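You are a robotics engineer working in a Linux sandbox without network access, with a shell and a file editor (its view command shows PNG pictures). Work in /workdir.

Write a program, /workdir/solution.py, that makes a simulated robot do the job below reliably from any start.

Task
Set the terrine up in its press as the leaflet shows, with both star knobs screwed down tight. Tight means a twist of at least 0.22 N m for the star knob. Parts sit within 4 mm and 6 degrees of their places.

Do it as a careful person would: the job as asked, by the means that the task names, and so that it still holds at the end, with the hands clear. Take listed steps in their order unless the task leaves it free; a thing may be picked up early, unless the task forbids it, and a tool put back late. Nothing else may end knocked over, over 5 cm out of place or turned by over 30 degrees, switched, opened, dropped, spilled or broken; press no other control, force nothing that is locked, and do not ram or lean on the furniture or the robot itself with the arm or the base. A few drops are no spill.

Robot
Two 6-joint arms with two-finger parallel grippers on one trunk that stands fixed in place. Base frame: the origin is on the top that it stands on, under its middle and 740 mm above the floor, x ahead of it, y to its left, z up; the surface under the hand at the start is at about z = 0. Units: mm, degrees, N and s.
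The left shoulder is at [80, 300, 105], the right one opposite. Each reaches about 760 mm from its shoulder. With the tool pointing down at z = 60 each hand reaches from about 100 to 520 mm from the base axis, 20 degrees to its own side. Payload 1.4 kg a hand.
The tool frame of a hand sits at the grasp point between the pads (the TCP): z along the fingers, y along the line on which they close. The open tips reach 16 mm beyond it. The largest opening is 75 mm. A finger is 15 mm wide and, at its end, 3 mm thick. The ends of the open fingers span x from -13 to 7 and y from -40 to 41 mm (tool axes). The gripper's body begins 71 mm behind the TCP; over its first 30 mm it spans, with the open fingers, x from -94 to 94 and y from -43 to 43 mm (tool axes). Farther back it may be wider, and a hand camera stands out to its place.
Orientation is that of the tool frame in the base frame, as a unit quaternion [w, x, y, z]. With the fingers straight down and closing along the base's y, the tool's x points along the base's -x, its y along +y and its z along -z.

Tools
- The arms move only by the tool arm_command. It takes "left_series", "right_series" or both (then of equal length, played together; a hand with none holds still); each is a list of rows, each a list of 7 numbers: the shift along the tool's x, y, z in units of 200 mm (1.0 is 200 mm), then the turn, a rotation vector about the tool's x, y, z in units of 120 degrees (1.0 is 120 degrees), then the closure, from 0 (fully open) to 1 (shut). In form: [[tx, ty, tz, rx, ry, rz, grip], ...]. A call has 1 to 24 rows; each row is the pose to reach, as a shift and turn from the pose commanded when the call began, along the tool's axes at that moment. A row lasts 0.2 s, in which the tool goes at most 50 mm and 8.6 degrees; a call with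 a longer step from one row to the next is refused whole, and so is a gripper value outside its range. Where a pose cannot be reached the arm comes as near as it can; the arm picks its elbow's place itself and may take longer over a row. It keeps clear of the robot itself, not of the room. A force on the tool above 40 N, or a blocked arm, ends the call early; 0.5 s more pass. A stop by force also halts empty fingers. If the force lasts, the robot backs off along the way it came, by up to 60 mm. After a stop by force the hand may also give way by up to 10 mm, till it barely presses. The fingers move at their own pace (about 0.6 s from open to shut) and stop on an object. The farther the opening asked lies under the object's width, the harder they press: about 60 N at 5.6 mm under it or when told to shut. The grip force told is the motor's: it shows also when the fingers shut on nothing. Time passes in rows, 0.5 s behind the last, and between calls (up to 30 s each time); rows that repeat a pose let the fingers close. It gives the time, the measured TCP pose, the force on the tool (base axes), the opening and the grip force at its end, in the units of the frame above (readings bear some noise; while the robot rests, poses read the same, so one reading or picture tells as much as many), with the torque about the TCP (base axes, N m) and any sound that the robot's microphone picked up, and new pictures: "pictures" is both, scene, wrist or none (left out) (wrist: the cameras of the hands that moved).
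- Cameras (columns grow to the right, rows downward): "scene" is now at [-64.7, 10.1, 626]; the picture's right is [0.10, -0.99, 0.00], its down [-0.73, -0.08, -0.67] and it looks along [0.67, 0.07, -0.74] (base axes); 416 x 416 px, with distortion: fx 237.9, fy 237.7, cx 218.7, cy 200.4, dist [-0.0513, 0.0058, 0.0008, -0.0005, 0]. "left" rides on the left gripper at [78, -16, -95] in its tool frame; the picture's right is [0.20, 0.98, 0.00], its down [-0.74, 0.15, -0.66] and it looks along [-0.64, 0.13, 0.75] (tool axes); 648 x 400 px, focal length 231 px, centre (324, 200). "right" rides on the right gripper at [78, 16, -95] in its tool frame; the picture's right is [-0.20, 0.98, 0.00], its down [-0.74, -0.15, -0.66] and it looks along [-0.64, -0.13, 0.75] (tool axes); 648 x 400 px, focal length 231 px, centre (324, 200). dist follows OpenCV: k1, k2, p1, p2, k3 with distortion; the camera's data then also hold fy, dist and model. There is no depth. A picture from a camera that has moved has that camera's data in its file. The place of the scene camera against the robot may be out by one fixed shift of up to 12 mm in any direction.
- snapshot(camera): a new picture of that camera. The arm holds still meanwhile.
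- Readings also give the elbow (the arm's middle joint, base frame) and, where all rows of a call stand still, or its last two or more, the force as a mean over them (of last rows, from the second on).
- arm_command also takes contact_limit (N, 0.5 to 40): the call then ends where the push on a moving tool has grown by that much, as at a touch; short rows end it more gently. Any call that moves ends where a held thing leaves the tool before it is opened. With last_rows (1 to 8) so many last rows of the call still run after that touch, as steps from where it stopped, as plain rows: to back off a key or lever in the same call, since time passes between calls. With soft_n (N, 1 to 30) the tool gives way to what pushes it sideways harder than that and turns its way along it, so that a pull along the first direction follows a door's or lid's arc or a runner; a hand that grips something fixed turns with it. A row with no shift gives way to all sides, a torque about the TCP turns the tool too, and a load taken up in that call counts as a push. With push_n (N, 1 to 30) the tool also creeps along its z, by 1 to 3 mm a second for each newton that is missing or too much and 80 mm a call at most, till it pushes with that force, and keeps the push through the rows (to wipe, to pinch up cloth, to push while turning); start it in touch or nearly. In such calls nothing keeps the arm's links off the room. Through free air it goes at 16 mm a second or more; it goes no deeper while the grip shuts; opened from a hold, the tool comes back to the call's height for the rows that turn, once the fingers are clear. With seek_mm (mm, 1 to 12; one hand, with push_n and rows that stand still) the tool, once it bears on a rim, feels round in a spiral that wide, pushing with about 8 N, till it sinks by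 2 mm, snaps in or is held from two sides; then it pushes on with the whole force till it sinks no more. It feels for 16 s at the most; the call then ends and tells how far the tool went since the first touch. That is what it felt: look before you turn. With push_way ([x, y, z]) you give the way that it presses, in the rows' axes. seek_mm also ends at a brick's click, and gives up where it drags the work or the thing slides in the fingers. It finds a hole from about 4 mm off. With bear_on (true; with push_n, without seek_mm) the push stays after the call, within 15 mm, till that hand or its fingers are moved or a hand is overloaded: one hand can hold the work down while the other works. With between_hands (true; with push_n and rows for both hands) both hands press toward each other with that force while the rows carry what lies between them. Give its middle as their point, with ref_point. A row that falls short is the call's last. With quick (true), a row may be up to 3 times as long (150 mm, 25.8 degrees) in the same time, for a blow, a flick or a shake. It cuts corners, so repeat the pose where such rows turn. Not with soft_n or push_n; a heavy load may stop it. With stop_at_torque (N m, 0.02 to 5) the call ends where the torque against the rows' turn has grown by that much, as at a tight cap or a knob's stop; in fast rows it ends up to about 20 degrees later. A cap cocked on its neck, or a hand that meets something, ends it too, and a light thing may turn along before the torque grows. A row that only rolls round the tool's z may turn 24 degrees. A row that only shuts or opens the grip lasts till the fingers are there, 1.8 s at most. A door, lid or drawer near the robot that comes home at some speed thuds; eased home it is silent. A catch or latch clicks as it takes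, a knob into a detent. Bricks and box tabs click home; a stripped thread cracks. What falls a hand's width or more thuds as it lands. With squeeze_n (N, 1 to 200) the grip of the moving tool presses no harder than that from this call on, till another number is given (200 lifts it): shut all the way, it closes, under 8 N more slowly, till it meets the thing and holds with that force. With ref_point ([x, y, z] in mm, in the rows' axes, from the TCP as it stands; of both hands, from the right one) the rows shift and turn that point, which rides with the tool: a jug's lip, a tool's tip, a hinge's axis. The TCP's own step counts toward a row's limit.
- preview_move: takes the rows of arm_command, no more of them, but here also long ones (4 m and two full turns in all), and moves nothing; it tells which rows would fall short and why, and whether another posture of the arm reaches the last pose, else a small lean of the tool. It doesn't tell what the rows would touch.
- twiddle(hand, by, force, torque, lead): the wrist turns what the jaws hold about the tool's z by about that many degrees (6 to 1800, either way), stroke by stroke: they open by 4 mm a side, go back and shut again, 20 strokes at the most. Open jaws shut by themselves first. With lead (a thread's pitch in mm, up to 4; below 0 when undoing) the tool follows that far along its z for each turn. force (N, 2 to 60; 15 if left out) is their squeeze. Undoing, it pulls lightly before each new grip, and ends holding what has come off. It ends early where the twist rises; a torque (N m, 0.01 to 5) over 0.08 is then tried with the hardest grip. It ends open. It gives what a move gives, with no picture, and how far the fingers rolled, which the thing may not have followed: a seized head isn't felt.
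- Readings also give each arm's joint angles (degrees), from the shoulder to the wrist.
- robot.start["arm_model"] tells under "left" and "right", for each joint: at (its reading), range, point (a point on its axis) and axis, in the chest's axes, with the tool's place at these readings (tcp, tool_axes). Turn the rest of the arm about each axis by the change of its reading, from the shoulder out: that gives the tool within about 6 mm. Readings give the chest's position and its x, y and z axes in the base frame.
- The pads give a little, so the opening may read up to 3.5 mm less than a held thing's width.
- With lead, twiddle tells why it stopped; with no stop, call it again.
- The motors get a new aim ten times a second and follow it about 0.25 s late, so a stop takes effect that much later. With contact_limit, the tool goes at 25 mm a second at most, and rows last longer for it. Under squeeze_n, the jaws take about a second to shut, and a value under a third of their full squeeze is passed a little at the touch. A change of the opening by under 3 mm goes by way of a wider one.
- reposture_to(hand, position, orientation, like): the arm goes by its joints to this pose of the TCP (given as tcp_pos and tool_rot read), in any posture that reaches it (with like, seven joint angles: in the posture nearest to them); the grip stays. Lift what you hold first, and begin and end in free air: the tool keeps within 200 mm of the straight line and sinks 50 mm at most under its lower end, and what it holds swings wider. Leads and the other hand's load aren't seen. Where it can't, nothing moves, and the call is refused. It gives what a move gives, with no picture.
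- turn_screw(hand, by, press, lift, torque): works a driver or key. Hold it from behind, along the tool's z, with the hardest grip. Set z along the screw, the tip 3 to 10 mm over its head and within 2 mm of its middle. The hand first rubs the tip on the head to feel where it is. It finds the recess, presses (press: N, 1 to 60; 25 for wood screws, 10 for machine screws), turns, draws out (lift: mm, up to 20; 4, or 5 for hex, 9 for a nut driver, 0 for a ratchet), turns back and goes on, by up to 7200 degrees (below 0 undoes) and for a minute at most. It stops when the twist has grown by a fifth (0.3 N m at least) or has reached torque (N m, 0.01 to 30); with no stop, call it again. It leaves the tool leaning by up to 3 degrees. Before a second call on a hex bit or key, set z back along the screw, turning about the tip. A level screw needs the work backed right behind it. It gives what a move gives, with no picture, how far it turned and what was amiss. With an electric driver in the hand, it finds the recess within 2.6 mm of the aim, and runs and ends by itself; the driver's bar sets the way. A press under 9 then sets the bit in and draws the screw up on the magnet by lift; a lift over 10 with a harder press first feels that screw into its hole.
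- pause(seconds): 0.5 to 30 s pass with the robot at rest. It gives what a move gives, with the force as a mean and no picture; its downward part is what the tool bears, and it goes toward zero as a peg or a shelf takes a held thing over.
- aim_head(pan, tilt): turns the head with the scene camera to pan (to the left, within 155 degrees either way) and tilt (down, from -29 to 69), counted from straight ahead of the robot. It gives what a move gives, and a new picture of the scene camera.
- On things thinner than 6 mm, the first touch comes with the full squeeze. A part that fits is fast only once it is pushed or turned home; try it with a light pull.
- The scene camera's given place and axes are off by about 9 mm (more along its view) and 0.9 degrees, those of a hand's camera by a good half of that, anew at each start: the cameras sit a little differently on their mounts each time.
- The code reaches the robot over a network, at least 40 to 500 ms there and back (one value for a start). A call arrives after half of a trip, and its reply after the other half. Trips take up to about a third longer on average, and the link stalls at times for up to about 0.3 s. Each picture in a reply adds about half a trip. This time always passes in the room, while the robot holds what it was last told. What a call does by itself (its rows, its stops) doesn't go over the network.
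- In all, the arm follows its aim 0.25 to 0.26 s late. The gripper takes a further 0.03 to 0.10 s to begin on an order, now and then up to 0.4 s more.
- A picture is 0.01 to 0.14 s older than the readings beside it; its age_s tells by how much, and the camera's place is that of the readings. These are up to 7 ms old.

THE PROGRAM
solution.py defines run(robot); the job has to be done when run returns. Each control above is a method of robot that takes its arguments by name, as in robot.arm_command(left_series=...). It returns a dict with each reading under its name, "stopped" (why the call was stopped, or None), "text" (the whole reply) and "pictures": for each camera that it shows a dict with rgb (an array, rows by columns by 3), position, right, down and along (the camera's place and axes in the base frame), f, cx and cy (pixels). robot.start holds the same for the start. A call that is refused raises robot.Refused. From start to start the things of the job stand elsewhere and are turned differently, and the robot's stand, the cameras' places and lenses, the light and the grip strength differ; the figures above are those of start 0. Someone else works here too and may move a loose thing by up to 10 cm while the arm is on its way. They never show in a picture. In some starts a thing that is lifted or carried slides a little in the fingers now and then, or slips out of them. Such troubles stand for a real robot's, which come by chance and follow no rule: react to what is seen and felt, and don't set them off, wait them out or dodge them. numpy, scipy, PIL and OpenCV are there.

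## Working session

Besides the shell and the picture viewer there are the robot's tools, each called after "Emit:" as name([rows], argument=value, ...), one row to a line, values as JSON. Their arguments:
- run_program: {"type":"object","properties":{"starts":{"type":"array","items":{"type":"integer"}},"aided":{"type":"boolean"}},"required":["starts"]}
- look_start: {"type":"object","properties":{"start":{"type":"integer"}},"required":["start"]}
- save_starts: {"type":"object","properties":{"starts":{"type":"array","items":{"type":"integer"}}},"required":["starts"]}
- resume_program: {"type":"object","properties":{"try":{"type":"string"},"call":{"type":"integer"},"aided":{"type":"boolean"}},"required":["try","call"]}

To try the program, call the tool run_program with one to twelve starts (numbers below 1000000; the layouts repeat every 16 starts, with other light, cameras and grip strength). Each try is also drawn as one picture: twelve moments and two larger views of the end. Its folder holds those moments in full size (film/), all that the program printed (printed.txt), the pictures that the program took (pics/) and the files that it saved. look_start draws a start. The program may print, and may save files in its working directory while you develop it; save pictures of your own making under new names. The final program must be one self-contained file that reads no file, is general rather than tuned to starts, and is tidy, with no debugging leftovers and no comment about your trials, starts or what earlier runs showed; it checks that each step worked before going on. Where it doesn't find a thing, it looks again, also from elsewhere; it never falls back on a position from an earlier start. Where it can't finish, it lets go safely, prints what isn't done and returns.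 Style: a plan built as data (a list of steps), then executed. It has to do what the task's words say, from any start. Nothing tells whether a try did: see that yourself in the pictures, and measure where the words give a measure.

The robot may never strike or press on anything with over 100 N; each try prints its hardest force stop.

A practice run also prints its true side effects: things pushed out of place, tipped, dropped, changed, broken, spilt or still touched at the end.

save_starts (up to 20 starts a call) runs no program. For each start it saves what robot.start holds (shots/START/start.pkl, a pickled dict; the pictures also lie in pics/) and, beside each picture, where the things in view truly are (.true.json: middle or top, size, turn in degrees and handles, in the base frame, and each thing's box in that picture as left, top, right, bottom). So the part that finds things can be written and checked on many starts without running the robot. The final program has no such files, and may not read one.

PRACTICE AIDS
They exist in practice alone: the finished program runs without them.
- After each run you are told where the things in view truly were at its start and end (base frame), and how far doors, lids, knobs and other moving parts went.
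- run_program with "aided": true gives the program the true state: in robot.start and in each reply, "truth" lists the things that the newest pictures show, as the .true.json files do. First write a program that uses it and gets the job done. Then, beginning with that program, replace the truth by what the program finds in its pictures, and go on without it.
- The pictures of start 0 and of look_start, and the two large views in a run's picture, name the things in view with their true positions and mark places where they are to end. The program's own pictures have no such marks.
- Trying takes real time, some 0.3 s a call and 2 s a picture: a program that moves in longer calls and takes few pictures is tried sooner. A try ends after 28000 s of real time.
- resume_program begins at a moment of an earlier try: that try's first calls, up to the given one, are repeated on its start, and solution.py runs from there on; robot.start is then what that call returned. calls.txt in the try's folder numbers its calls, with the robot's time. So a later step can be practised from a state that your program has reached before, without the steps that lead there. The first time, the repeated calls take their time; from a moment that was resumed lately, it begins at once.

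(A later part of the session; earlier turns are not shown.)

```bash
cd /workdir; cat src/i_job.py
```

```text
# ---------------------------------------------------------------- the job

# A step: what is done with which part; the part beneath it and how much of its play in that one may be used;
# its place on the press; and how far above that place it begins to slide in.
Step = namedtuple("Step", "action kind base play x height entry")
PLAN = [
    Step("place", "tray", "press", 0, 0, 11, 8),
    Step("place", "mould", "tray", 1, 0, 15, 16),
    Step("place", "plate", "mould", (0.8, 0.2), 0, 60, 15),
    Step("place", "block", "plate", 1.2, -RING_X, 70, 7.5),
    Step("place", "block", "plate", 1.2, RING_X, 70, 7.5),
    Step("place", "bar", "press", 0, 0, 110, 24),
    Step("fasten", "knob", "press", 0, -STUD_X, 130, 4),
    Step("fasten", "knob", "press", 0, STUD_X, 130, 4),
]
TRIES = 10
HEAD_VIEWS, MORE_HEAD_VIEWS = ((0, 52), (32, 52), (-32, 52)), ((0, 69), (60, 55), (-60, 55))
HAND_VIEWS = ((520, 80), (500, 380), (230, 120))  # the points that the left hand looks at, and mirrored the right
# How a part may come to lie otherwise in the fingers: it slides, it swings, or it was gripped far from its middle.
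SLIDE, SWING, OFF_MIDDLE = np.array([(3, 0.3, 5, 1.5, 6, 1), (6, 0.3, 6, 1.5, 18, 1), (40, 0.3, 2, 1, 2, 0.5)])
PITCH, TIGHT_HEIGHT = 1.25, 122.0
STROKES = 34  # so many are enough to run a knob down
STIFF_TORQUE = 0.19  # N m that the wrist reads when a knob begins to bear on the bar
TIGHT_TORQUE = 0.38  # N m beyond the free-running reading; 0.22 are asked for
LIGHT_SQUEEZE = 10  # N, so that the fingers slip on a knob before they can drag the press round


class Descent:
    """Lowers what an arm holds to a goal; goal() tells the latest idea of that pose."""

    def __init__(self, planner, arm, goal, entry):
        self.arm, self.thing, self.goal, self.entry, self.aside = arm, arm.load, goal, entry, np.eye(4)
        cost, ways = planner.giving(arm, self.thing, goal(), entry, [arm.grasp.grip], inv(self.thing.pose)[None], 3)
        if not np.isfinite(cost[0]):
            raise Trouble(f"the {self.thing.kind} cannot be set down as it is held")
        self.way = ways[0]
        self.errors = RANDOM.normal(size=(400, 3)) * (1.6, 1.6, 0.7 * (self.thing.part.turns == 2))
        self.odds = np.ones(len(self.errors))

    def tool(self, height, motion=np.eye(4)):
        return shift(z=height) @ self.goal() @ self.aside @ motion @ self.way @ inv(self.thing.pose)

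    def offset(self):
        return inv(self.goal()) @ self.thing.place() @ inv(self.way)

    def height(self):
        return self.offset()[2, 3]

    def beside(self):
        return norm(self.offset()[:2, 3]) > 7

    def wiggle(self, height):
        phase = np.radians(np.arange(1, 25) * 30)
        size = 4.5 * abs(np.sin(phase / 4)) ** 0.5
        sway = size * np.sin(1.5 * phase) * 30 / max(self.thing.shape.half[0], 75)
        self.arm.trace(self.tool(height, shift(size * np.cos(phase), size * np.sin(phase)) @ turn(Z, sway)), 20)

    def step_aside(self, tried):
        """Aims at where the opening likeliest is, now that it has not been found at this offset."""
        def fits(first, second):
            x, y, yaw = np.moveaxis(abs(first - second), -1, 0)
            return np.maximum(x, y + np.radians(yaw) * self.thing.shape.half[0]) < 1.4

        self.odds[fits(self.errors, np.r_[tried[:2, 3], yaw_of(tried)])] *= 0.1
        x, y, yaw = self.errors[(fits(self.errors[:, None], self.errors) @ self.odds).argmax()]
        self.aside = shift(x, y) @ turn(Z, yaw)

    def sinks(self):
        """Tries to slide the part home, and tells whether it went."""
        arm, inside, home = self.arm, self.entry - 3.5, min(self.entry / 2, 4)
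        arm.glide(self.tool(max(self.entry - 7, 0)), 3)
        self.tried = self.offset()
        if self.height() > inside:
            self.wiggle(self.entry - 5)
        if self.height() > inside + 1 or self.beside():
            return False
        if self.height() > 6:
            arm.glide(self.tool(2), 3)
        arm.push = 1.5
        arm.glide(self.tool(-1), 3)
        if self.height() > home:
            self.wiggle(-1)
        return self.height() < home and not self.beside()

    def bites(self):
        """Tries to start a knob on its thread, and tells whether it then withstands a light pull."""
        arm = self.arm
        arm.glide(self.tool(2), 3)
        self.tried, arm.push = self.offset(), 2
        self.wiggle(0)
        arm.trace(self.tool(-1, turn(Z, np.linspace(0, -FIRST_STROKE, 16)[1:])), 30)
        low, arm.push = self.height(), None
        arm.glide(self.tool(low + 6, turn(Z, -FIRST_STROKE)), 3)
        return self.height() < low + 2.5


class Job:
    def __init__(self, robot):
        self.belief = Belief()
        self.head = Head(robot, self.belief)
        self.arms = [Arm(robot, self.belief, name) for name in SIDES]
        self.things = [Thing(self.belief, kind) for kind in ["press"] + [step.kind for step in PLAN]]
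        self.press, self.room = self.things[0], Room(self.things)
        self.planner, self.finder = Planner(self.room, self.arms), Finder(self.belief, self.room)
        self.calibrated, self.done = set(), {}

    # ---- looking

    def first(self, kind):
        return next(thing for thing in self.things if thing.kind == kind)

    def unused(self, kind):
        """The parts of a kind that no step is done with; one that has got onto the press goes before the others."""
        parts = [thing for thing in self.things
                 if thing.kind == kind and thing.known and thing not in self.done.values()]
        return [thing for thing in parts if thing.place()[2, 3] > 30] or parts

    def look(self, arm, *things, least=LEAST_SUPPORT, slides=(SLIDE, SWING)):
        """Takes a picture and measures the things in it.  Tells of each whether it is there, or None."""
        picture, seen = arm.snap(), []
        for thing in things:
            others = [other for other in self.finder.others(thing)
                      if norm(other.place()[:2, 3] - thing.place()[:2, 3]) < 330]
            if thing.held:
                drifts = slides
                self.belief.doubt(thing, SLIDE / 8)
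            elif thing.carrier or thing is self.press:
                drifts = [ON_TABLE * (2 if thing.carrier else 4)]
            else:
                drifts = [ON_TABLE * 8] + [LEANING] * bool(self.finder.doubts(thing, thing.place()))
            seen.append(self.belief.observe(arm, picture, thing, others, drifts, least))
        return seen

    def lose(self, thing, why="is not where it was thought to be"):
        """Gives up an idea of where a thing is, so that it is looked for again."""
        self.finder.refuted.append((thing.kind, thing.place()))
        thing.forget()
        raise Trouble(f"the {thing.kind} {why}")

    def head_views(self, aims):
        pictures = [self.head.snap(pan, tilt) for pan, tilt in aims]
        for picture, arm in product(pictures, self.arms):
            for hull in arm.hulls():
                picture.cover(put(inv(self.head.camera(picture)), hull), 1)
        return [(self.head, picture) for picture in pictures]

    def further_views(self):
        """Yields views from ever other places: the head's first, then the hands'."""
        yield self.head_views(MORE_HEAD_VIEWS)
        if self.press.known and not any(arm.load for arm in self.arms):
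            for arm in self.arms:
                self.call(arm)
                for centre in [self.press.place()[:3, 3] + (0, 0, 60)] + [(x, y * arm.side, 0) for x, y in HAND_VIEWS]:
                    for q in self.planner.viewpoints(arm, centre, 2):
                        self.room.travel(arm, q)
                        yield [(arm, arm.snap())]

    def survey(self, step):
        """Finds the things afresh.  The part of the step may also have got onto the press."""
        for arm in self.arms:
            self.park(arm)
        finder, overview, further = self.finder, self.head_views(HEAD_VIEWS), self.further_views()
        finder.hunches.clear()
        if self.press.known:
            finder.suspect(step.kind, self.seat(step), step.entry, self.press)
        finder.find_leaflets(overview)
        finder.review(overview)
        finder.scan(overview, SURE)
        finder.map_clutter(overview)
        views = list(overview)
        while finder.missing and (more := next(further, None)):
            finder.scan(more, SURE)
            views += more
        finder.scan(views, LIKELY)
        finder.map_clutter(overview)
        if not self.press.known:
            raise Trouble("the press is not to be seen")

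    def inspect(self, thing):
        """Measures a part on the press afresh, from two sides."""
        arm, seen = self.call_any(), []
        self.belief.doubt(thing, ON_TABLE + ASKEW / 2)
        for q in self.planner.viewpoints(arm, thing.place()[:3, 3], 2):
            self.room.travel(arm, q)
            seen += self.look(arm, self.press, thing)[1:]
        if True not in seen:
            self.lose(thing)

    def study(self, arm, thing, pictures):
        """Measures a thing in pictures from different postures.  Returns its supports and the belief then."""
        supports = []
        for picture in pictures:
            self.belief.observe(arm, picture, thing, self.finder.others(thing))
            supports.append(thing.support)
            arm.wobble(0)
        return np.array(supports), self.belief.backup()

    def examine(self, knob):
        """Finds out, from three sides, how a loose knob lies."""
        def learn(tilt, yaw, error):
            self.belief.restore(naive)
            self.belief.assume(knob, shift(x, y) @ turn(Z, yaw) @ knob.shape.lying(tilt), error, spin=24)
            supports, belief = self.study(arm, knob, pictures)
            return supports.sum() - 0.015 * error[Z], supports, belief

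        x, y, z = knob.middle[:3, 3]
        arm, pictures = max(self.arms, key=lambda arm: arm.side * y - 200 * arm.parked), []
        self.call(arm)
        for q in self.planner.viewpoints(arm, (x, y, z), 3):
            self.room.travel(arm, q)
            pictures.append(arm.snap())
        naive = self.belief.backup()
        _, supports, best = max((learn(*rest) for rest in KNOB_RESTS), key=lambda outcome: outcome[0])
        if not (supports > knob.part.match).any():
            self.belief.restore(naive)
            self.lose(knob)
        self.belief.restore(best)

    def calibrate(self, arm):
        """Learns the camera's mount from the fingers, and the joints' errors from views of the press.

        A misfit in the first picture would mislead all later ones, so each picture is tried as the first.
        """
        def learn(order):
            self.belief.restore(naive)
            return self.study(arm, self.press, order)

        pictures = []
        arm.unlearn()
        self.belief.doubt(self.press, ON_TABLE)
        for q in self.planner.viewpoints(arm, self.press.place()[:3, 3] + (0, 0, 30), 7):
            self.room.travel(arm, q)
            if not pictures:
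                arm.see_fingers()
                naive = self.belief.backup()
            pictures.append(arm.snap())
            supports, best = max((learn(pictures[i:] + pictures[:i]) for i in range(len(pictures))),
                                 key=lambda outcome: outcome[0].sum())
            self.belief.restore(best)
            if (supports > 0.47).sum() >= 4:
                self.calibrated.add(arm)
                return
        self.lose(self.press)

    # ---- moving

    def fold(self, arm):
        """Draws an arm in, about where it points, but not so far inward that it would meet the head's pole."""
        self.room.travel(arm, np.r_[np.clip(arm.q[0], -120, 60), READY[1:]])

    def park(self, arm):
        """Takes an arm out of the way; with a load it only swings outward."""
        if arm.load:
            self.room.travel(arm, np.r_[-50, READY[1:]])
        elif not arm.parked:
            self.fold(arm)
            arm.follow([PARKED], 44)

    def call(self, arm):
        """Makes room for an arm and brings it out; the first time, its errors are measured."""
        for other in self.arms:
            if other is not arm:
                self.park(other)
        if arm.parked:
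            arm.follow([READY], 44)
        elif arm.adrift:
            self.fold(arm)
        if arm.adrift:
            arm.take_aim()
        if arm not in self.calibrated:
            self.calibrate(arm)

    def call_any(self):
        """Calls the arm that is out already, or else the one nearer to the press."""
        arm = min(self.arms, key=lambda arm: (arm.parked, -arm.side * self.press.place()[1, 3]))
        self.call(arm)
        return arm

    def withdraw(self, arm, far):
        """Draws a hand back, or lifts its load, in a way that is within its reach."""
        ways = [backed(arm.place(), far), arm.place() @ shift(z=-far)] * (not arm.load)
        for goal in ways + [shift(z=far) @ arm.place(), shift(z=far / 2) @ arm.place()]:
            if leeway(arm.posture(goal)) > -2:
                return arm.glide(goal, 6 if arm.load else 8)

    def approach(self, thing, choice, far):
        """Brings the open fingers round a thing, measuring it on the way."""
        arm, before = choice.arm, thing.place()
        self.call(arm)
        arm.grasp, arm.opening = choice, choice.grip.opening
        self.room.travel(arm, arm.posture(backed(thing.place() @ choice.reach, far)))
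        # A part that lies otherwise than is thought may still show many of its edges.
        wary = self.finder.doubts(thing, before) < 2 and not thing.carrier
        for distance in (32, 8):
            least = (thing.part.match if distance > 8 else thing.support - 0.22) if wary else 0
            if self.look(arm, thing, least=max(least, LEAST_SUPPORT)) != [True]:
                self.lose(thing)
            moved = untwist(inv(before) @ thing.place())
            if distance > 8 and (norm(moved[:3]) > 14 or norm(moved[3:]) > 10):
                raise Trouble(f"the {thing.kind} lies otherwise than was thought")
            arm.glide(backed(thing.place() @ choice.reach, distance))
        arm.settle(thing.place() @ choice.reach, 1.2, 3)

    def take(self, thing, choice):
        """Grips a thing and lifts it."""
        arm = choice.arm
        self.approach(thing, choice, 65)
        off = untwist(inv(arm.place()) @ thing.place() @ choice.reach)
        arm.grip(0)
        if not arm.holds():
            arm.grip(choice.grip.opening)
            self.lose(thing)
        meant = twist(off * (1, 0, 1, 0, 1, 0)) @ inv(choice.hold)
        self.belief.assume(thing, meant, (1.2, 0.4, 1.2, 0.8, 1.2, 0.6), arm)
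        arm.load = thing
        self.withdraw(arm, 25)
        self.check_load(arm, slides=(SLIDE, SWING, OFF_MIDDLE))
        if thing.support < NO_SUPPORT:
            raise Trouble(f"the {thing.kind} is not held as was meant")
        arm.check_slide()

    def check_load(self, arm, *marks, **options):
        """Measures the load in the fingers, and the marks beneath it."""
        if not arm.holds():
            arm.drop()
            raise Trouble("the part has slipped out of the fingers")
        return self.look(arm, *marks, arm.load, **options)[:-1]

    def release(self, arm, carrier):
        """Lets go of the load where it stands and draws back."""
        thing = arm.load
        arm.relax()
        self.belief.hand_over(thing, carrier, (0.8, 0.8, 1.5, 1, 1, 1))
        arm.load = None
        arm.grip(min(arm.width + 15, WIDEST))
        self.withdraw(arm, 40)

    def set_down(self, arm, spot):
        """Puts the load on the table."""
        thing, descent = arm.load, Descent(self.planner, arm, lambda: shift(z=arm.overhang()) @ spot, 0)
        self.room.travel(arm, arm.posture(descent.tool(16)))
        self.check_load(arm)
        arm.glide(descent.tool(4), 4)
        arm.push = 1
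        arm.glide(descent.tool(-1.5), 3)
        self.release(arm, None)
        self.belief.assume(thing, upright(thing.middle, 0), ON_TABLE * 2)
        if tilt_of(spot) < 30:
            self.look(arm, thing)

    def stand_up(self, knob):
        """Makes sure that a knob stands on its hub.  If it has fallen over, it is rolled back a part at a time."""
        for _ in range(5):
            self.examine(knob)
            if tilt_of(knob.place()) < 30:
                return
            choice = self.planner.rolling(knob)
            if choice.arm:
                self.take(knob, choice)
                self.put_loads_down()
        raise Trouble("the knob has fallen over and cannot be stood up")

    def seat(self, step):
        """Where a step's part is to go: as near its place on the press as its play in the part beneath allows."""
        base = inv(self.press.place()) @ self.first(step.base).place()
        yaw = (yaw_of(base) + 90) % 180 - 90
        off = base[:2, 3] + (0, step.x * np.radians(yaw))
        x, y = np.sign(off) * np.maximum(abs(off) - step.play, 0)
        return self.press.place() @ shift(step.x + x, y, step.height) @ turn(Z, yaw)

    def fetch(self, step):
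        """Takes a part for a step; if no one grasp will do, it is first moved to where one does."""
        goal = self.seat(step)
        for hop in range(3):
            loose = self.unused(step.kind)
            if not loose:
                raise Trouble(f"no {step.kind} is to be seen")
            choice, thing = min(((self.planner.choose(thing, goal, step.entry), thing) for thing in loose),
                                key=lambda pair: pair[0].cost)
            cost, spot = self.planner.relay(thing, goal, step.entry) if choice.cost > 45 else (np.inf, None)
            if cost < choice.cost - 10 * hop:
                choice = self.planner.choose(thing, spot, 0)
            else:
                spot = None
            if choice.arm:
                self.take(thing, choice)
                if spot is None:
                    return choice.arm
                self.set_down(choice.arm, spot)
            elif tilt_of(thing.place()) > 80:  # a block that lies may as well be stood on its other end
                self.belief.assume(thing, thing.place() @ shift(z=thing.shape.height) @ turn(X, 180), FLAT)
        self.lose(thing, "cannot be brought to its place from where it seems to be")

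    def insert(self, arm, step, test):
        """Carries the load to its place and tries it there, each time a little aside, till it passes the test."""
        marks = dict.fromkeys([self.press, self.first(step.base)])
        descent = Descent(self.planner, arm, lambda: self.seat(step), step.entry)
        self.room.travel(arm, arm.posture(descent.tool(step.entry + 14)))
        seen = self.check_load(arm, *marks)
        for attempt in range(5):
            arm.check_slide()
            arm.settle(descent.tool(step.entry + 7), 1.5, 2)
            seen += self.check_load(arm, *marks)
            if True not in seen and False in seen:
                self.lose(self.press)
            arm.settle(descent.tool(step.entry + 4), 0.7, 5)
            if test(descent):
                return
            arm.push = None
            arm.glide(shift(z=step.entry + 7 - descent.height()) @ arm.place(), 4)
            descent.step_aside(descent.tried)
        raise Trouble(f"the {step.kind} does not go in")

    def sits_well(self, thing, step):
        offset = shift(-step.x, 0, -step.height) @ thing.pose
        yaw = (yaw_of(offset) + 90) % 180 - 90 if thing.part.turns == 2 else 0
        down = offset[2, 3] < max(4, step.entry / 3)
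        return down and norm(offset[:2, 3]) < 3.5 and np.hypot(yaw, tilt_of(offset)) < 5

    def in_place(self, step):
        """The step's part if, after some trouble, it proves to sit in its place all the same."""
        for thing in self.unused(step.kind):
            if thing.carrier is self.press:
                self.inspect(thing)
                if self.sits_well(thing, step):
                    return thing
        return None

    # ---- the actions of the plan, which return their part

    def place(self, step):
        """Sets a part in its place and checks in a picture that it sits there."""
        thing = self.in_place(step)
        if not thing:
            arm = self.fetch(step)
            thing = arm.load
            self.insert(arm, step, Descent.sinks)
            self.release(arm, self.press)
            seen = self.look(arm, *dict.fromkeys([self.press, self.first(step.base)]), thing)[-1]
            if not (seen and self.sits_well(thing, step)):
                raise Trouble(f"the {step.kind} is not seen to sit well")
        self.belief.constrain(thing, upright(thing.pose, step.height), (9, 9, 0.4, 0.3, 0.3, 9))
        self.press.riders.append(thing)
        return thing

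    def fasten(self, step):
        """Starts a knob on its stud and screws it tight."""
        knob = self.in_place(step)
        if not knob:
            for loose in self.unused(step.kind):
                if step.kind in self.finder.troubled and loose.middle[2, 3] < 45:
                    self.stand_up(loose)
            arm = self.fetch(step)
            knob = arm.load
            self.insert(arm, step, Descent.bites)
            self.release(arm, self.press)
            self.belief.assume(knob, shift(step.x, 0, step.height) @ turn(Z, yaw_of(knob.pose)),
                               (0.4, 0.4, 1, 0.5, 0.5, 4), self.press)
            self.look(arm, self.press, knob)
        if not self.tighten(knob):
            self.belief.assume(knob, self.seat(step) @ turn(Z, yaw_of(knob.pose)), ON_TABLE + ASKEW)
            raise Trouble("the knob has not taken to its thread")
        return knob

    def tighten(self, knob):
        """Spins a knob down in a light grip and, when it stops, turns it on in a firm one.  Tells if it is tight."""
        choice = self.planner.turning(knob)
        if not choice.arm:
            raise Trouble("the knob is out of reach")
        arm, free = choice.arm, []
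        self.approach(knob, choice._replace(grip=choice.grip._replace(opening=56)), 40)

        def swing(start, end, opening, **options):
            arm.opening = opening
            angles = np.linspace(start, end, 2 + int(abs(end - start) / 7))[1:]
            arm.trace(knob.place() @ turn(Z, -angles) @ choice.reach, 40, **options)
            return arm.reply[arm.name + "_wrist_torque"][Z]

        for stroke in range(STROKES + 6):
            arm.push = 1.5 if stroke < 4 else None
            torque = swing(0, STROKE, 0, squeeze_n=LIGHT_SQUEEZE)
            arm.push = None
            if not arm.holds():
                self.lose(knob)
            knob.pose[2, 3] = max(knob.pose[2, 3] - PITCH * STROKE / 360, TIGHT_HEIGHT)
            idle = np.clip(np.median(free), 0.04, 0.15) if free else 0.1
            free.append(torque)
            if torque > STIFF_TORQUE or stroke >= STROKES:
                swing(STROKE, STROKE / 2, 56)
                arm.grip(0)
                for angle in np.arange(STROKE / 2, STROKE, 1.2):
                    if swing(angle, angle + 1.2, 0) > idle + TIGHT_TORQUE:
                        arm.relax()
                        arm.grip(56)
                        self.withdraw(arm, 40)
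                        return True
            swing(STROKE, 0, 56)
        return False

    # ---- going through the plan

    def free_hands(self):
        """After trouble, gets the hands and their loads clear of the work."""
        for arm in self.arms:
            arm.push, arm.adrift = None, True
            if not arm.load and arm.opening < WIDEST:
                arm.grip(min(max(arm.width + 15 * (arm.opening == 0), arm.opening), WIDEST))
            if not arm.parked and self.room.gaps(arm, arm.q, arm.width, arm.load) < 22:
                self.withdraw(arm, 30)
            if arm.load:
                self.check_load(arm)

    def put_loads_down(self):
        for arm in self.arms:
            if arm.load:
                self.set_down(arm, self.planner.resting_place(arm))

    def carry_out(self, step):
        """Does a step, trying again after trouble, and tells whether it is done."""
        for attempt in range(TRIES):
            self.planner.whim = 2.0 * attempt
            try:
                if attempt:
                    self.free_hands()
                if attempt % 3 == 2:
                    self.calibrated.clear()
                if self.finder.missing:
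                    self.survey(step)
                if any(arm.load for arm in self.arms):
                    self.put_loads_down()
                    self.survey(step)
                if not self.calibrated:
                    self.call_any()
                self.done[step] = getattr(self, step.action)(step)
                return True
            except Trouble as trouble:
                print(f"To {step.action} the {step.kind}: {trouble}.")
                self.finder.troubled.add(step.kind)
        return False

    def stand_down(self):
        """Leaves the hands empty and clear.  A load for which there is no room is lowered till it touches."""
        for attempt in range(6):
            with suppress(Trouble):
                for arm in self.arms:
                    if arm.load and attempt > 2:
                        arm.lower_load()
                if attempt or len(self.done) < len(PLAN):
                    self.free_hands()
                    self.put_loads_down()
                for arm in self.arms:
                    self.park(arm)
                return
        print("The hands could not be parked.")

    def run(self):
        for arm in self.arms:
            with suppress(Trouble):
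                arm.follow([np.r_[arm.q[0], READY[1:]], PARKED], 44)
        for step in PLAN:
            if not self.carry_out(step):
                break
        self.stand_down()
        left = [f"{step.action} the {step.kind}" for step in PLAN if step not in self.done]
        print("Not done: " + ", ".join(left) + "." if left else "The terrine is in its press and both knobs are tight.")


def run(robot):
    Job(robot).run()
```

```bash
cd /workdir; cat src/e_arm.py; cat dev/sb3.py
```

```text
# ---------------------------------------------------------------- the robot

WIDEST = 75.0
# An arm's errors: the joints' zero points, their passing wobble, the camera's mount and the arm's foot.
ZEROS, WOBBLE, MOUNT, FOOT = slice(0, 6), slice(6, 12), slice(12, 18), slice(18, 24)
WOBBLE_SIZE = np.array([0.15, 0.13, 0.16, 0.22, 0.16, 0.16])
ARM_ERROR_SIZE = np.r_[1, 1, 1.2, 2.4, 2.2, 2.2, WOBBLE_SIZE, 5, 5, 6, 0.45, 0.45, 0.45, 3, 3, 2, 0.3, 0.3, 0.01]
HEAD_ERROR_SIZE = np.array([6, 6, 9, 0.7, 0.7, 0.7])


class Head:
    """The scene camera."""

    def __init__(self, robot, belief):
        self.robot, self.errors = robot, np.zeros(6)
        self.slot = belief.enlist(self, HEAD_ERROR_SIZE)
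        self.wood = wood_colour(robot.start["pictures"]["scene"]["rgb"])

    def correct(self, change):
        self.errors += change

    def camera(self, picture, change=NO_CHANGE):
        return picture.pose @ twist(self.errors + change[..., self.slot])

    def snap(self, pan, tilt):
        return Picture(self.robot.aim_head(pan=pan, tilt=tilt)["pictures"]["scene"], self.wood)


class Arm:
    """One arm: where it truly is, and moves that make up for its joints' friction and sag."""

    def __init__(self, robot, belief, name):
        self.robot, self.belief, self.name, self.side = robot, belief, name, SIDES[name]
        self.slot = belief.enlist(self, ARM_ERROR_SIZE)
        self.unlearn()
        self.wood = wood_colour(robot.start["pictures"][name]["rgb"])
        self.load, self.grasp, self.push, self.opening, self.q = None, None, None, WIDEST, None
        self.read(robot.start)
        self.aim, self.bend, self.opened, self.adrift = self.q, np.zeros(6), WIDEST, False
        self.fingers, self.mounts, self.barred = Thing(belief, "fingers"), [], []
        self.note_mount(robot.start["pictures"][name])

    @property
    def parked(self):
        return abs(self.q - PARKED).max() < 5

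    def correct(self, change):
        self.errors += change

    def unlearn(self):
        self.errors = np.r_[np.zeros(21), 0.4 * self.side, -0.6, 0]
        self.belief.fade(self.slot, 0, ARM_ERROR_SIZE)

    def wobble(self, keep):
        """The joints' passing errors change; this share of them stays."""
        self.errors[WOBBLE] *= keep
        self.belief.fade(self.slot[WOBBLE], keep, WOBBLE_SIZE)

    def foot(self, errors):
        return shoulder(self.side) @ twist(errors[..., FOOT]) @ inv(shoulder(self.side))

    def links(self, q, change=NO_CHANGE):
        errors = self.errors + change[..., self.slot]
        foot = self.foot(errors)
        return [foot @ link for link in links(self.side, q + errors[..., ZEROS] + errors[..., WOBBLE])]

    def tool(self, q):
        """The true pose of the tool when the joints read q."""
        return self.links(q)[2]

    def place(self, change=NO_CHANGE):
        return self.links(self.q, change)[2]

    def solve(self, tool):
        """What the joints read when the tool truly has this pose."""
        return backward(self.side, inv(self.foot(self.errors)) @ tool) - self.errors[ZEROS] - self.errors[WOBBLE]

    def posture(self, tool):
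        """Like solve, but the tool leans outward, about its load, where the wrist's limit asks for that."""
        q = self.solve(tool)
        for _ in range(3):
            excess = np.clip(q[..., 3] - HIGHEST[3] + 1, 0, 20)
            pivot = frame(np.eye(3), (tool @ self.load.pose if self.load else tool)[..., :3, 3])
            pivot = pivot @ turn(Z, -self.side * q[..., 0])
            tool = pivot @ turn(Y, -excess / 1.35) @ inv(pivot) @ tool
            q = self.solve(tool)
        return q

    def note_mount(self, data):
        """Works out where on the tool the pictures' data put the camera."""
        self.mounts.append(put(inv(forward(self.side, self.q)), np.array([data["position"]]))[0])
        self.mount = frame(lens(self.side)[:3, :3], np.median(self.mounts, 0))

    def lens(self, change=NO_CHANGE):
        return self.mount @ twist((self.errors + change[..., self.slot])[..., MOUNT])

    def camera(self, picture, change=NO_CHANGE):
        return self.links(picture.joints, change)[2] @ self.lens(change)

    def balls(self, q, opening, load=None):
        """The centres and radii of balls round the arm, hand and load."""
        forearm, wrist, tool = self.links(q)
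        groups = [(tool, hand_balls(self.side, opening)), (wrist, WRIST_BALLS), (forearm, FOREARM_BALLS)]
        if load:
            groups.append((tool @ load.pose, load.shape.balls() - (0, 0, 0, FINE)))
        return (np.concatenate([put(pose, balls[:, :3]) for pose, balls in groups], -2),
                np.concatenate([balls[:, 3] for _, balls in groups]))

    def hulls(self):
        """Sets of points whose hulls hold the arm."""
        forearm, wrist, tool = self.links(self.q)
        joints = [shift(z=-70) @ shoulder(self.side), shoulder(self.side), forearm, wrist @ shift(z=74),
                  tool @ shift(-20, 0, -110), tool @ shift(-10, 0, -20)]
        balls = [joint[:3, 3] + radius * BALL for joint, radius in zip(joints, (55, 55, 60, 75, 115, 50))]
        return [np.vstack(pair) for pair in zip(balls, balls[1:])]

    def sag(self, q):
        """How far each joint is bent by the load's weight or, with the load set down, by the push."""
        burden = -self.push if self.push is not None else self.load.part.weight if self.load else 0
        middle = self.load.pose @ shift(z=self.load.shape.height / 2) if self.load else np.eye(4)
        heights = (forward(self.side, q + np.vstack([np.eye(6), np.zeros(6)]) * 0.01) @ middle)[:, 2, 3]
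        return burden * (heights[:6] - heights[6]) / np.radians(10) / STIFFNESS

    def read(self, reply):
        joints = np.array(reply[self.name + "_joint angles"])[[0, 1, 3, 4, 5, 6]]
        told = Rotation.from_quat(np.roll(reply[self.name + "_tool_rot"], -1))
        rotation = Rotation.concatenate([told, Rotation.from_matrix(forward(self.side, joints)[:3, :3])]).mean()
        q = backward(self.side, frame(rotation.as_matrix(), reply[self.name + "_tcp_pos"]))
        if self.q is not None:
            way = abs(q - self.q).max()
            self.wobble(np.exp(-way / 25 - min(way, 0.5) / 4))
        self.q, self.width, self.reply = q, reply[self.name + "_gripper_width"], reply

    def command(self, aims, **options):
        """Plays the joint angles as rows; a new opening of the fingers comes first."""
        if self.opening != self.opened:
            aims, self.opened = [self.aim, *aims], self.opening
        for first in range(0, len(aims), 24):
            some = np.array(aims[first:first + 24])
            rows = untwist(inv(forward(self.side, self.aim)) @ forward(self.side, some)) / np.repeat([200, 120], 3)
            rows = np.c_[rows.round(7), np.full(len(rows), 1 - self.opening / WIDEST)].tolist()
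            try:
                reply = self.robot.arm_command(**{self.name + "_series": rows}, **options)
            except self.robot.Refused as refusal:
                raise Trouble(f"the {self.name} arm refused a move: {refusal}") from None
            self.read(reply)
            self.aim = some[-1]
            if reply["stopped"] or "out of reach" in reply["text"]:
                self.aim, self.bend = self.q, np.zeros(6)
                if not reply["stopped"]:
                    self.barred.append(self.q)
                elif "left the tool" in reply["stopped"]:
                    self.drop()
                raise Trouble(f"the {self.name} arm stopped: {reply['stopped'] or 'out of reach'}")

    def take_aim(self):
        """A stop leaves open what the robot is aiming at; a move to a given pose settles that.  For free air only."""
        tool = forward(self.side, self.aim)
        with suppress(self.robot.Refused):
            self.read(self.robot.reposture_to(
                hand=self.name, position=tool[:3, 3].tolist(), like=np.insert(self.aim, 2, 0).tolist(),
                orientation=np.roll(Rotation.from_matrix(tool[:3, :3]).as_quat(), 1).tolist()))
        self.adrift = False

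    def follow(self, path, pace, steady=False, **options):
        """Goes through joint angles, at most pace mm a row, with each joint's aim ahead by its deadband.

        With steady, what the joints lag beyond their deadband now is made up for as well.
        """
        gap = self.aim - self.q - self.bend
        lead = np.clip(gap, -deadband(self.q), deadband(self.q))
        bias, q, aims = (gap - lead) * steady, self.q, [self.aim]
        for goal in path:
            lead, self.bend = np.clip(lead + 5 * (goal - q), -deadband(goal), deadband(goal)), self.sag(goal)
            aim = np.clip(goal + lead + bias + self.bend, LOWEST - (1, 1, 5, 1, 1, 0), HIGHEST + (1, 1, 1, 1, 1, 0))
            poses = forward(self.side, np.linspace(aims[-1], aim, 9))
            steps = 8 * untwist(inv(poses[:-1]) @ poses[1:])
            count = max(norm(steps[:, :3], axis=1).max() / pace, abs(aim - aims[-1]).max() / 12,
                        norm(steps[:, 3:], axis=1).max() / min(8, 2 + pace / 4))
            aims += list(np.linspace(aims[-1], aim, int(count) + 2)[1:])
            q = goal
        easing = [aims[-1] + (aims[-2] - aims[-1]) * rest for rest in (0.45, 0.15, 0.03, 0)]
        self.command(aims[1:-1] + easing, **options)

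    def trace(self, tools, pace, steady=False, **options):
        """Goes through true poses."""
        path = self.posture(tools)
        if leeway(path).min() < -3:
            raise Trouble(f"the {self.name} arm cannot reach that far")
        self.follow(path, pace, steady, **options)

    def glide(self, goal, pace=10, steady=False):
        """Goes straight to a true pose."""
        way = untwist(inv(self.place()) @ goal)
        count = 1 + int(max(norm(way[:3]) / pace, norm(way[3:]) / 5))
        self.trace(self.place() @ twist(np.outer(np.arange(1, count + 1) / count, way)), pace * 2, steady)

    def settle(self, goal, within, tries):
        """Goes to a true pose in free air and closes in on it."""
        goal = self.tool(self.posture(goal))
        for attempt in range(tries):
            miss = self.place()[:3, 3] - goal[:3, 3]
            if norm(miss * (1, 1, 0.35)) < within and norm(untwist(inv(goal) @ self.place())[3:]) < 0.7 * within:
                return
            self.glide(goal, steady=attempt > 0)

    def grip(self, opening, squeeze=200):
        self.opening = opening
        self.command([self.aim] * 2, squeeze_n=squeeze)

    def holds(self):
        """Whether the fingers are as far apart as the grasp makes them."""
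        return max(self.grasp.grip.width - 5, 1) < self.width < self.grasp.grip.width + 4

    def check_slide(self):
        slide = self.grasp.hold @ self.load.pose
        if norm(slide[:3, 3]) > 16 or tilt_of(slide) > 13:
            raise Trouble(f"the {self.load.kind} has slid in the fingers")

    def overhang(self):
        """How far the finger tips seem to stand out below the load."""
        return max(0, -put(inv(self.load.pose), FINGER_TIP)[:, 2].min())

    def drop(self):
        """Notes that the load is gone."""
        if self.load:
            self.load.forget()
        self.load = None

    def lower_load(self):
        """Goes straight down till the load rests on something, so that it can be let go."""
        with suppress(Trouble):
            self.trace(shift(z=-np.arange(3, self.place()[2, 3] + 3, 3)) @ self.place(), 5, contact_limit=12)
        self.drop()

    def relax(self):
        """Stops pushing or pulling on whatever the hand touches."""
        self.push, self.bend = None, np.zeros(6)
        self.command(np.linspace(self.aim, self.q, 4)[1:])

    def snap(self):
        picture = Picture(self.robot.snapshot(camera=self.name)["pictures"][self.name], self.wood)
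        self.note_mount(picture.data)
        self.q = picture.joints = backward(self.side, picture.pose @ inv(self.mount))
        back = inv(self.lens())
        for finger, corners in product(ENDS, FINGER_HULLS):
            picture.cover(put(back, (corners + (0, self.width / 2, 0)) * (1, finger, 1)), 3)
        picture.cover(put(back, PALM_HULL), 3)
        return picture

    def see_fingers(self):
        """Learns how the camera sits on the hand from a picture of the empty fingers."""
        picture, self.fingers.shape = self.snap(), Fingers(self.side, self.width)
        picture.covered[:] = 0
        self.belief.assume(self.fingers, np.eye(4), (0.2, 0.1, 0.2, 0.1, 0.1, 0.1), self)
        self.belief.observe(self, picture, self.fingers)
from ov import *
import re
rows=[]
for d in sorted(glob.glob('/workdir/runs/0[12]*/')):
    txt=open(d+'say.txt').read() if os.path.exists(d+'say.txt') else ''
    M=list(re.finditer(r'\[(\d+)\] +REPLY: None \["?\'?(\w+) hand out of reach[^\n]*?row (\d+)[^\n]*?: (the arm would meet [^;]*); short by ([\d.]+) mm and ([\d.]+)',txt))
    if not M: continue
    L=pickle.load(open(d+'log.pkl','rb'))
    for m in M[:8]:
        e=next((e for e in L if e['kind']=='move' and e['n']==int(m[1])),None)
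        if e is None: continue
        s=SIDES[m[2]];q=e['q'];T=forward(s,q);A=forward(s,e['aims'][-1])
        B=hand_balls(s,e['w']);P=put(T,B[:,:3]);r=np.hypot(P[:,0]-60,P[:,1]-300*s)-B[:,3];i=r.argmin();r0=np.hypot(P[:,0],P[:,1])-B[:,3]
        rows.append((s,q,e['w'],e['aims']))
        print(d.split('/')[-2],m[1],m[2][0],e['who'][-2:],'row',m[3],m[4][19:],m[5],'q',q.round(),'tcp',T[:3,3].round(),'own axis gap %.0f at z %.0f ball'%(r[i],P[i,2]),B[i].round(),'pole %.0f'%r0.min())
pickle.dump(rows,open('/workdir/dev/sb3.pkl','wb'))
```

```bash
cd /workdir; ./py dev/sb3.py | cut -c1-260; cat src/a_geometry.py | sed -n 60,182p
```

```text
018_start57 155 r ['approach', 'glide'] row 2 the robot's body 12.0 q [ 47. -37. 136.  82. 108.  94.] tcp [ 141. -225.   92.] own axis gap 62 at z 136 ball [ -3. -40. -46.   9.] pole 121
018_start57 161 r ['approach', 'glide'] row 3 the robot's body 11.0 q [ 46. -37. 138.  79. 108.  92.] tcp [ 146. -223.   82.] own axis gap 66 at z 126 ball [ -3. -40. -46.   9.] pole 122
021_start73 156 r ['approach', 'glide'] row 1 the robot's body 5.0 q [ 33. -39. 136.  77.  80. -55.] tcp [ 153. -246.   95.] own axis gap 60 at z 178 ball [ -8.  31. -83.  17.] pole 204
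024_start55 298 l ['approach', 'glide'] row 4 the robot's body 4.0 q [118.  -8. 142.  63. 123. -32.] tcp [107. 154.  58.] own axis gap 72 at z 189 ball [  90.  -18. -111.   24.] pole 77
024_start55 302 l ['call', 'travel'] row 1 the robot's body 4.0 q [119.  -8.  75.  83.  90.  -1.] tcp [-73.  65. 287.] own axis gap 113 at z 338 ball [  90.  -18. -111.   24.] pole 49
024_start55 306 l ['call', 'travel'] row 4 the robot's body 6.0 q [119.  -5.  69.  87.  90.   0.] tcp [-71.  64. 299.] own axis gap 115 at z 352 ball [  90.  -18. -111.   24.] pole 46
024_start55 310 l ['call', 'travel'] row 8 the robot's body 10.0 q [120.  -9.  77.  77.  88.  -0.] tcp [-86.  58. 293.] own axis gap 122 at z 332 ball [  90.  -18. -111.   24.] pole 54
024_start55 314 l ['call', 'travel'] row 2 the robot's body 4.0 q [122.  -6.  68.  84.  88.   1.] tcp [-93.  67. 311.] own axis gap 120 at z 354 ball [  90.  -18. -111.   24.] pole 62
024_start55 317 l ['call', 'travel'] row 1 the robot's body 21.0 q [122.  -6.  68.  84.  88.   1.] tcp [-93.  67. 311.] own axis gap 120 at z 354 ball [  90.  -18. -111.   24.] pole 62
024_start55 320 l ['call', 'travel'] row 1 the robot's body 22.0 q [122.  -6.  68.  84.  88.   1.] tcp [-93.  67. 311.] own axis gap 120 at z 354 ball [  90.  -18. -111.   24.] pole 62
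024_start55 323 l ['call', 'travel'] row 1 the robot's body 17.0 q [121.  -6.  69.  84.  88.   1.] tcp [-92.  66. 309.] own axis gap 120 at z 352 ball [  90.  -18. -111.   24.] pole 61
025_start195 282 r ['withdraw', 'glide'] row 6 the robot's body 5.0 q [ 51.  15. 127.  75.  84.  10.] tcp [ 108. -200.   38.] own axis gap 93 at z 181 ball [  90.   18. -111.   24.] pole 174
025_start201 187 r ['approach', 'glide'] row 1 the robot's body 8.0 q [ 44. -34. 141.  78. 107. 106.] tcp [ 150. -225.   65.] own axis gap 66 at z 117 ball [-26. -40. -47.   9.] pole 130
025_start201 195 r ['approach', 'glide'] row 2 the robot's body 5.0 q [ 35. -40. 138.  73.  99.  50.] tcp [ 145. -231.   87.] own axis gap 62 at z 169 ball [ -8. -31. -83.  17.] pole 165
025_start201 212 r ['approach', 'glide'] row 3 the robot's body 10.0 q [ 36. -37. 138.  77. 102.  82.] tcp [ 147. -225.   82.] own axis gap 66 at z 128 ball [ -3. -40. -46.   9.] pole 133
025_start201 220 r ['approach', 'glide'] row 5 the robot's body 5.0 q [ 35. -35. 140.  78.  78. -99.] tcp [ 159. -240.   70.] own axis gap 65 at z 122 ball [-26.  40. -47.   9.] pole 205
025_start201 228 r ['approach', 'glide'] row 2 the robot's body 11.0 q [ 34. -39. 136.  76.  80. -55.] tcp [ 154. -244.   93.] own axis gap 62 at z 176 ball [ -8.  31. -83.  17.] pole 203


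def put(pose, points):
    return points @ np.swapaxes(pose[..., :3, :3], -1, -2) + pose[..., None, :3, 3]


def scatter(pose, sizes):
    """The covariance, in the axes of a pose, of shifts and turns of these sizes along and about the outer axes."""
    axes = np.kron(np.eye(2), pose[:3, :3].T)
    return (axes * np.square(sizes)) @ axes.T


def yaw_of(pose):
    return np.degrees(np.arctan2(pose[1, 0], pose[0, 0]))


def tilt_of(pose):
    """How far the z axis of a pose leans from upright."""
    return np.degrees(np.arccos(np.clip(pose[..., 2, 2], -1, 1)))


def upright(pose, height):
    return shift(*pose[:2, 3], height) @ turn(Z, yaw_of(pose))


# ---------------------------------------------------------------- the arms' build

SIDES = {"left": 1, "right": -1}
LOWEST = np.array([-148, -88, 22, -88, 2, -118.0])
HIGHEST = np.array([148, 118, 175, 88, 178, 118.0])
UPPER_ARM, FOREARM, FOREARM_BEND = 264.0, np.hypot(245, 60), np.degrees(np.arctan2(60, 245))
DOWN = turn(Y, 180)
WRIST_TO_TOOL = DOWN @ shift(44, 0, 166.3)
PARKED = np.array([-138, 15, 72, 85, 90, 0.0])
READY = np.array([0, -5, 72, 85, 90, 0.0])
STIFFNESS = np.array([1.4, 1.4, 1.4, 0.17, 0.17, 0.17])  # N m per degree


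def shoulder(side):
    return shift(60, 300 * side, 105)


def lens(side):
    """The hand camera's place in the tool frame, by design."""
    axes = [[0.2029 * side, -0.7386, -0.643], [0.9792, 0.1523 * side, 0.1336 * side], [0, -0.6567, 0.7541]]
    return frame(Rotation.from_matrix(axes).as_matrix(), [77.9, -16.1 * side, -95])


def links(side, q):
    """The frames of forearm, wrist and tool at the joint angles q."""
    upper = shoulder(side) @ turn(Z, -side * q[..., 0]) @ shift(20) @ turn(Y, q[..., 1])
    forearm = upper @ shift(z=UPPER_ARM) @ turn(Y, q[..., 2] - 90)
    wrist = forearm @ shift(245, 0, 60) @ turn(Y, q[..., 3] - 90) @ shift(z=-74)
    return forearm, wrist, wrist @ turn(X, side * (q[..., 4] - 90)) @ turn(Z, side * q[..., 5]) @ WRIST_TO_TOOL


def forward(side, q):
    return links(side, q)[2]


def backward(side, tool):
    """The joint angles for a tool pose; out of reach, they break the joints' limits."""
    wrist = inv(shoulder(side)) @ tool @ inv(WRIST_TO_TOOL)
    swing = np.degrees(np.arctan2(wrist[..., 1, 3], wrist[..., 0, 3]))
    wrist = turn(Z, -swing) @ wrist
    pitch = np.arctan2(wrist[..., 0, 2], wrist[..., 2, 2])
    lean = np.degrees(np.arcsin(np.clip(-wrist[..., 1, 2], -1, 1)))
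    roll = np.degrees(np.arctan2(wrist[..., 1, 0], wrist[..., 1, 1]))
    out, up = wrist[..., 0, 3] - 20 + 74 * np.sin(pitch), wrist[..., 2, 3] + 74 * np.cos(pitch)
    span = np.hypot(out, up)
    rise = np.arccos(np.clip((UPPER_ARM ** 2 + span ** 2 - FOREARM ** 2) / (2 * UPPER_ARM * span), -1, 1))
    bend = np.arccos(np.clip((span ** 2 - UPPER_ARM ** 2 - FOREARM ** 2) / (2 * UPPER_ARM * FOREARM), -1, 1))
    lift, elbow = np.degrees(np.arctan2(out, up) - rise), np.degrees(bend) + FOREARM_BEND
    return np.stack([-side * swing, lift, elbow, np.degrees(pitch) + 180 - lift - elbow,
                     90 + side * lean, side * roll], -1)


def outreach(q):
    """How far the wrist is from the arm's upright axis."""
    out = 20 + UPPER_ARM * np.sin(np.radians(q[..., 1])) - 74 * np.sin(np.radians(q[..., 1:4].sum(-1) - 180))
    return out + FOREARM * np.sin(np.radians(q[..., 1] + q[..., 2] - FOREARM_BEND))


def leeway(q):
    """Degrees left to the nearest limit; a wrist close to the arm's own axis counts as one."""
    return np.minimum(np.minimum(q - LOWEST, HIGHEST - q).min(-1), (outreach(q) - 70) / 5)


def deadband(q):
    """How far friction keeps each joint behind its aim; the shoulder's grows with its burden."""
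    return np.array([0.22, 0.1 + 0.0017 * outreach(q), 0.55, 0.5, 0.48, 0.4])


# Outlines of the left hand's shut fingers as its camera sees them; the right hand is their mirror image.
FINGER_OUTLINES = (
    (-1, [(-61.44, -3.62, -49.2), (-16.78, -0.47, 0.65), (-2.16, -0.04, 13.51), (6.47, -0.35, 15.39),
          (6.66, -2.75, 15.73), (7.05, -7.51, -12.07), (6.92, -25.25, -54.24), (6.75, -25.31, -62.06),
          (-41.59, -24.98, -62.1)]),
    (1, [(5.3, 24.22, -68.56), (6.12, 23.55, -49.12), (6.78, 7.37, -11.61), (6.94, 2.64, 15.53),
         (5.63, 0.37, 16.02), (-6.98, -0.14, 12.63), (-50.03, 2.18, -36.74), (7.97, -35.47, -64.38),
         (-13.44, -35.88, -65.01)]))
FINGER_HULLS = (
    np.array([(7, 0, 16), (7, 3, 16), (-2, 0, 15), (-8, 0, 12), (-18, 0, 0), (7, 7.5, -12), (-30, 7, -14)]),
    np.array([(7, 0, -12), (7, 7.5, -12), (-30, 0, -14), (7, 0, -70), (7, 26, -54), (7, 26, -70), (-62, 0, -50),
              (-94, 0, -62), (-94, 26, -70)]))
PALM_HULL = np.array(list(product((-94, 8), (-48, 48), (-64, -95))))
FINGER_TIP = np.array([[7, 0, 16], [-2, 0, 15], [-8, 0, 11.5], [-17, 0, 0.5]])
FINGER_BALLS = np.array([
    (5, 1.5, 14, 2), (-1, 1.5, 13, 2), (-7, 2, 9, 2), (4, 2.5, 5, 3), (-5, 2.5, 1, 3), (-14, 2.5, -1, 3),
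    (2, 4, -10, 5), (-11, 4, -11, 5), (-23, 4, -13, 5), (0, 7, -26, 8), (-17, 7, -27, 8), (-34, 6, -28, 7),
    (-3, 12, -46, 13), (-26, 12, -47, 13), (-50, 10, -49, 11), (-70, 10, -57, 11), (-86, 10, -64, 10)])
HAND_BALLS = np.array([(x, y, -83, 17) for x in (-82, -57, -32, -8) for y in (-31, 0, 31)]
                      + [(-44, 0, z, 33) for z in (-112, -140, -170)]
                      + [(90, -18, -111, 24), (58, -12, -116, 16), (30, -6, -121, 16), (2, 0, -126, 16)])
WRIST_BALLS = np.array([(0, 0, 0, 40), (0, 0, 74, 42), (68, 0, 0, 40), (40, 0, 50, 35)])
FOREARM_BALLS = np.array([(x, 0, 60, 38) for x in (50, 100, 150, 200)] + [(0, 0, 0, 50)])
BALL = np.array([way / norm(way) for way in product((-1, 0, 1), repeat=3) if any(way)])
FINE = 4.0  # balls round what is placed finely, the fingers and their load, count as so much smaller


def hand_balls(side, opening):
    fingers = [(FINGER_BALLS + (0, opening / 2, 0, -FINE)) * (1, s, 1, 1) for s in (-1, 1)]
    return np.vstack(fingers + [HAND_BALLS * (1, side, 1, 1)])
```

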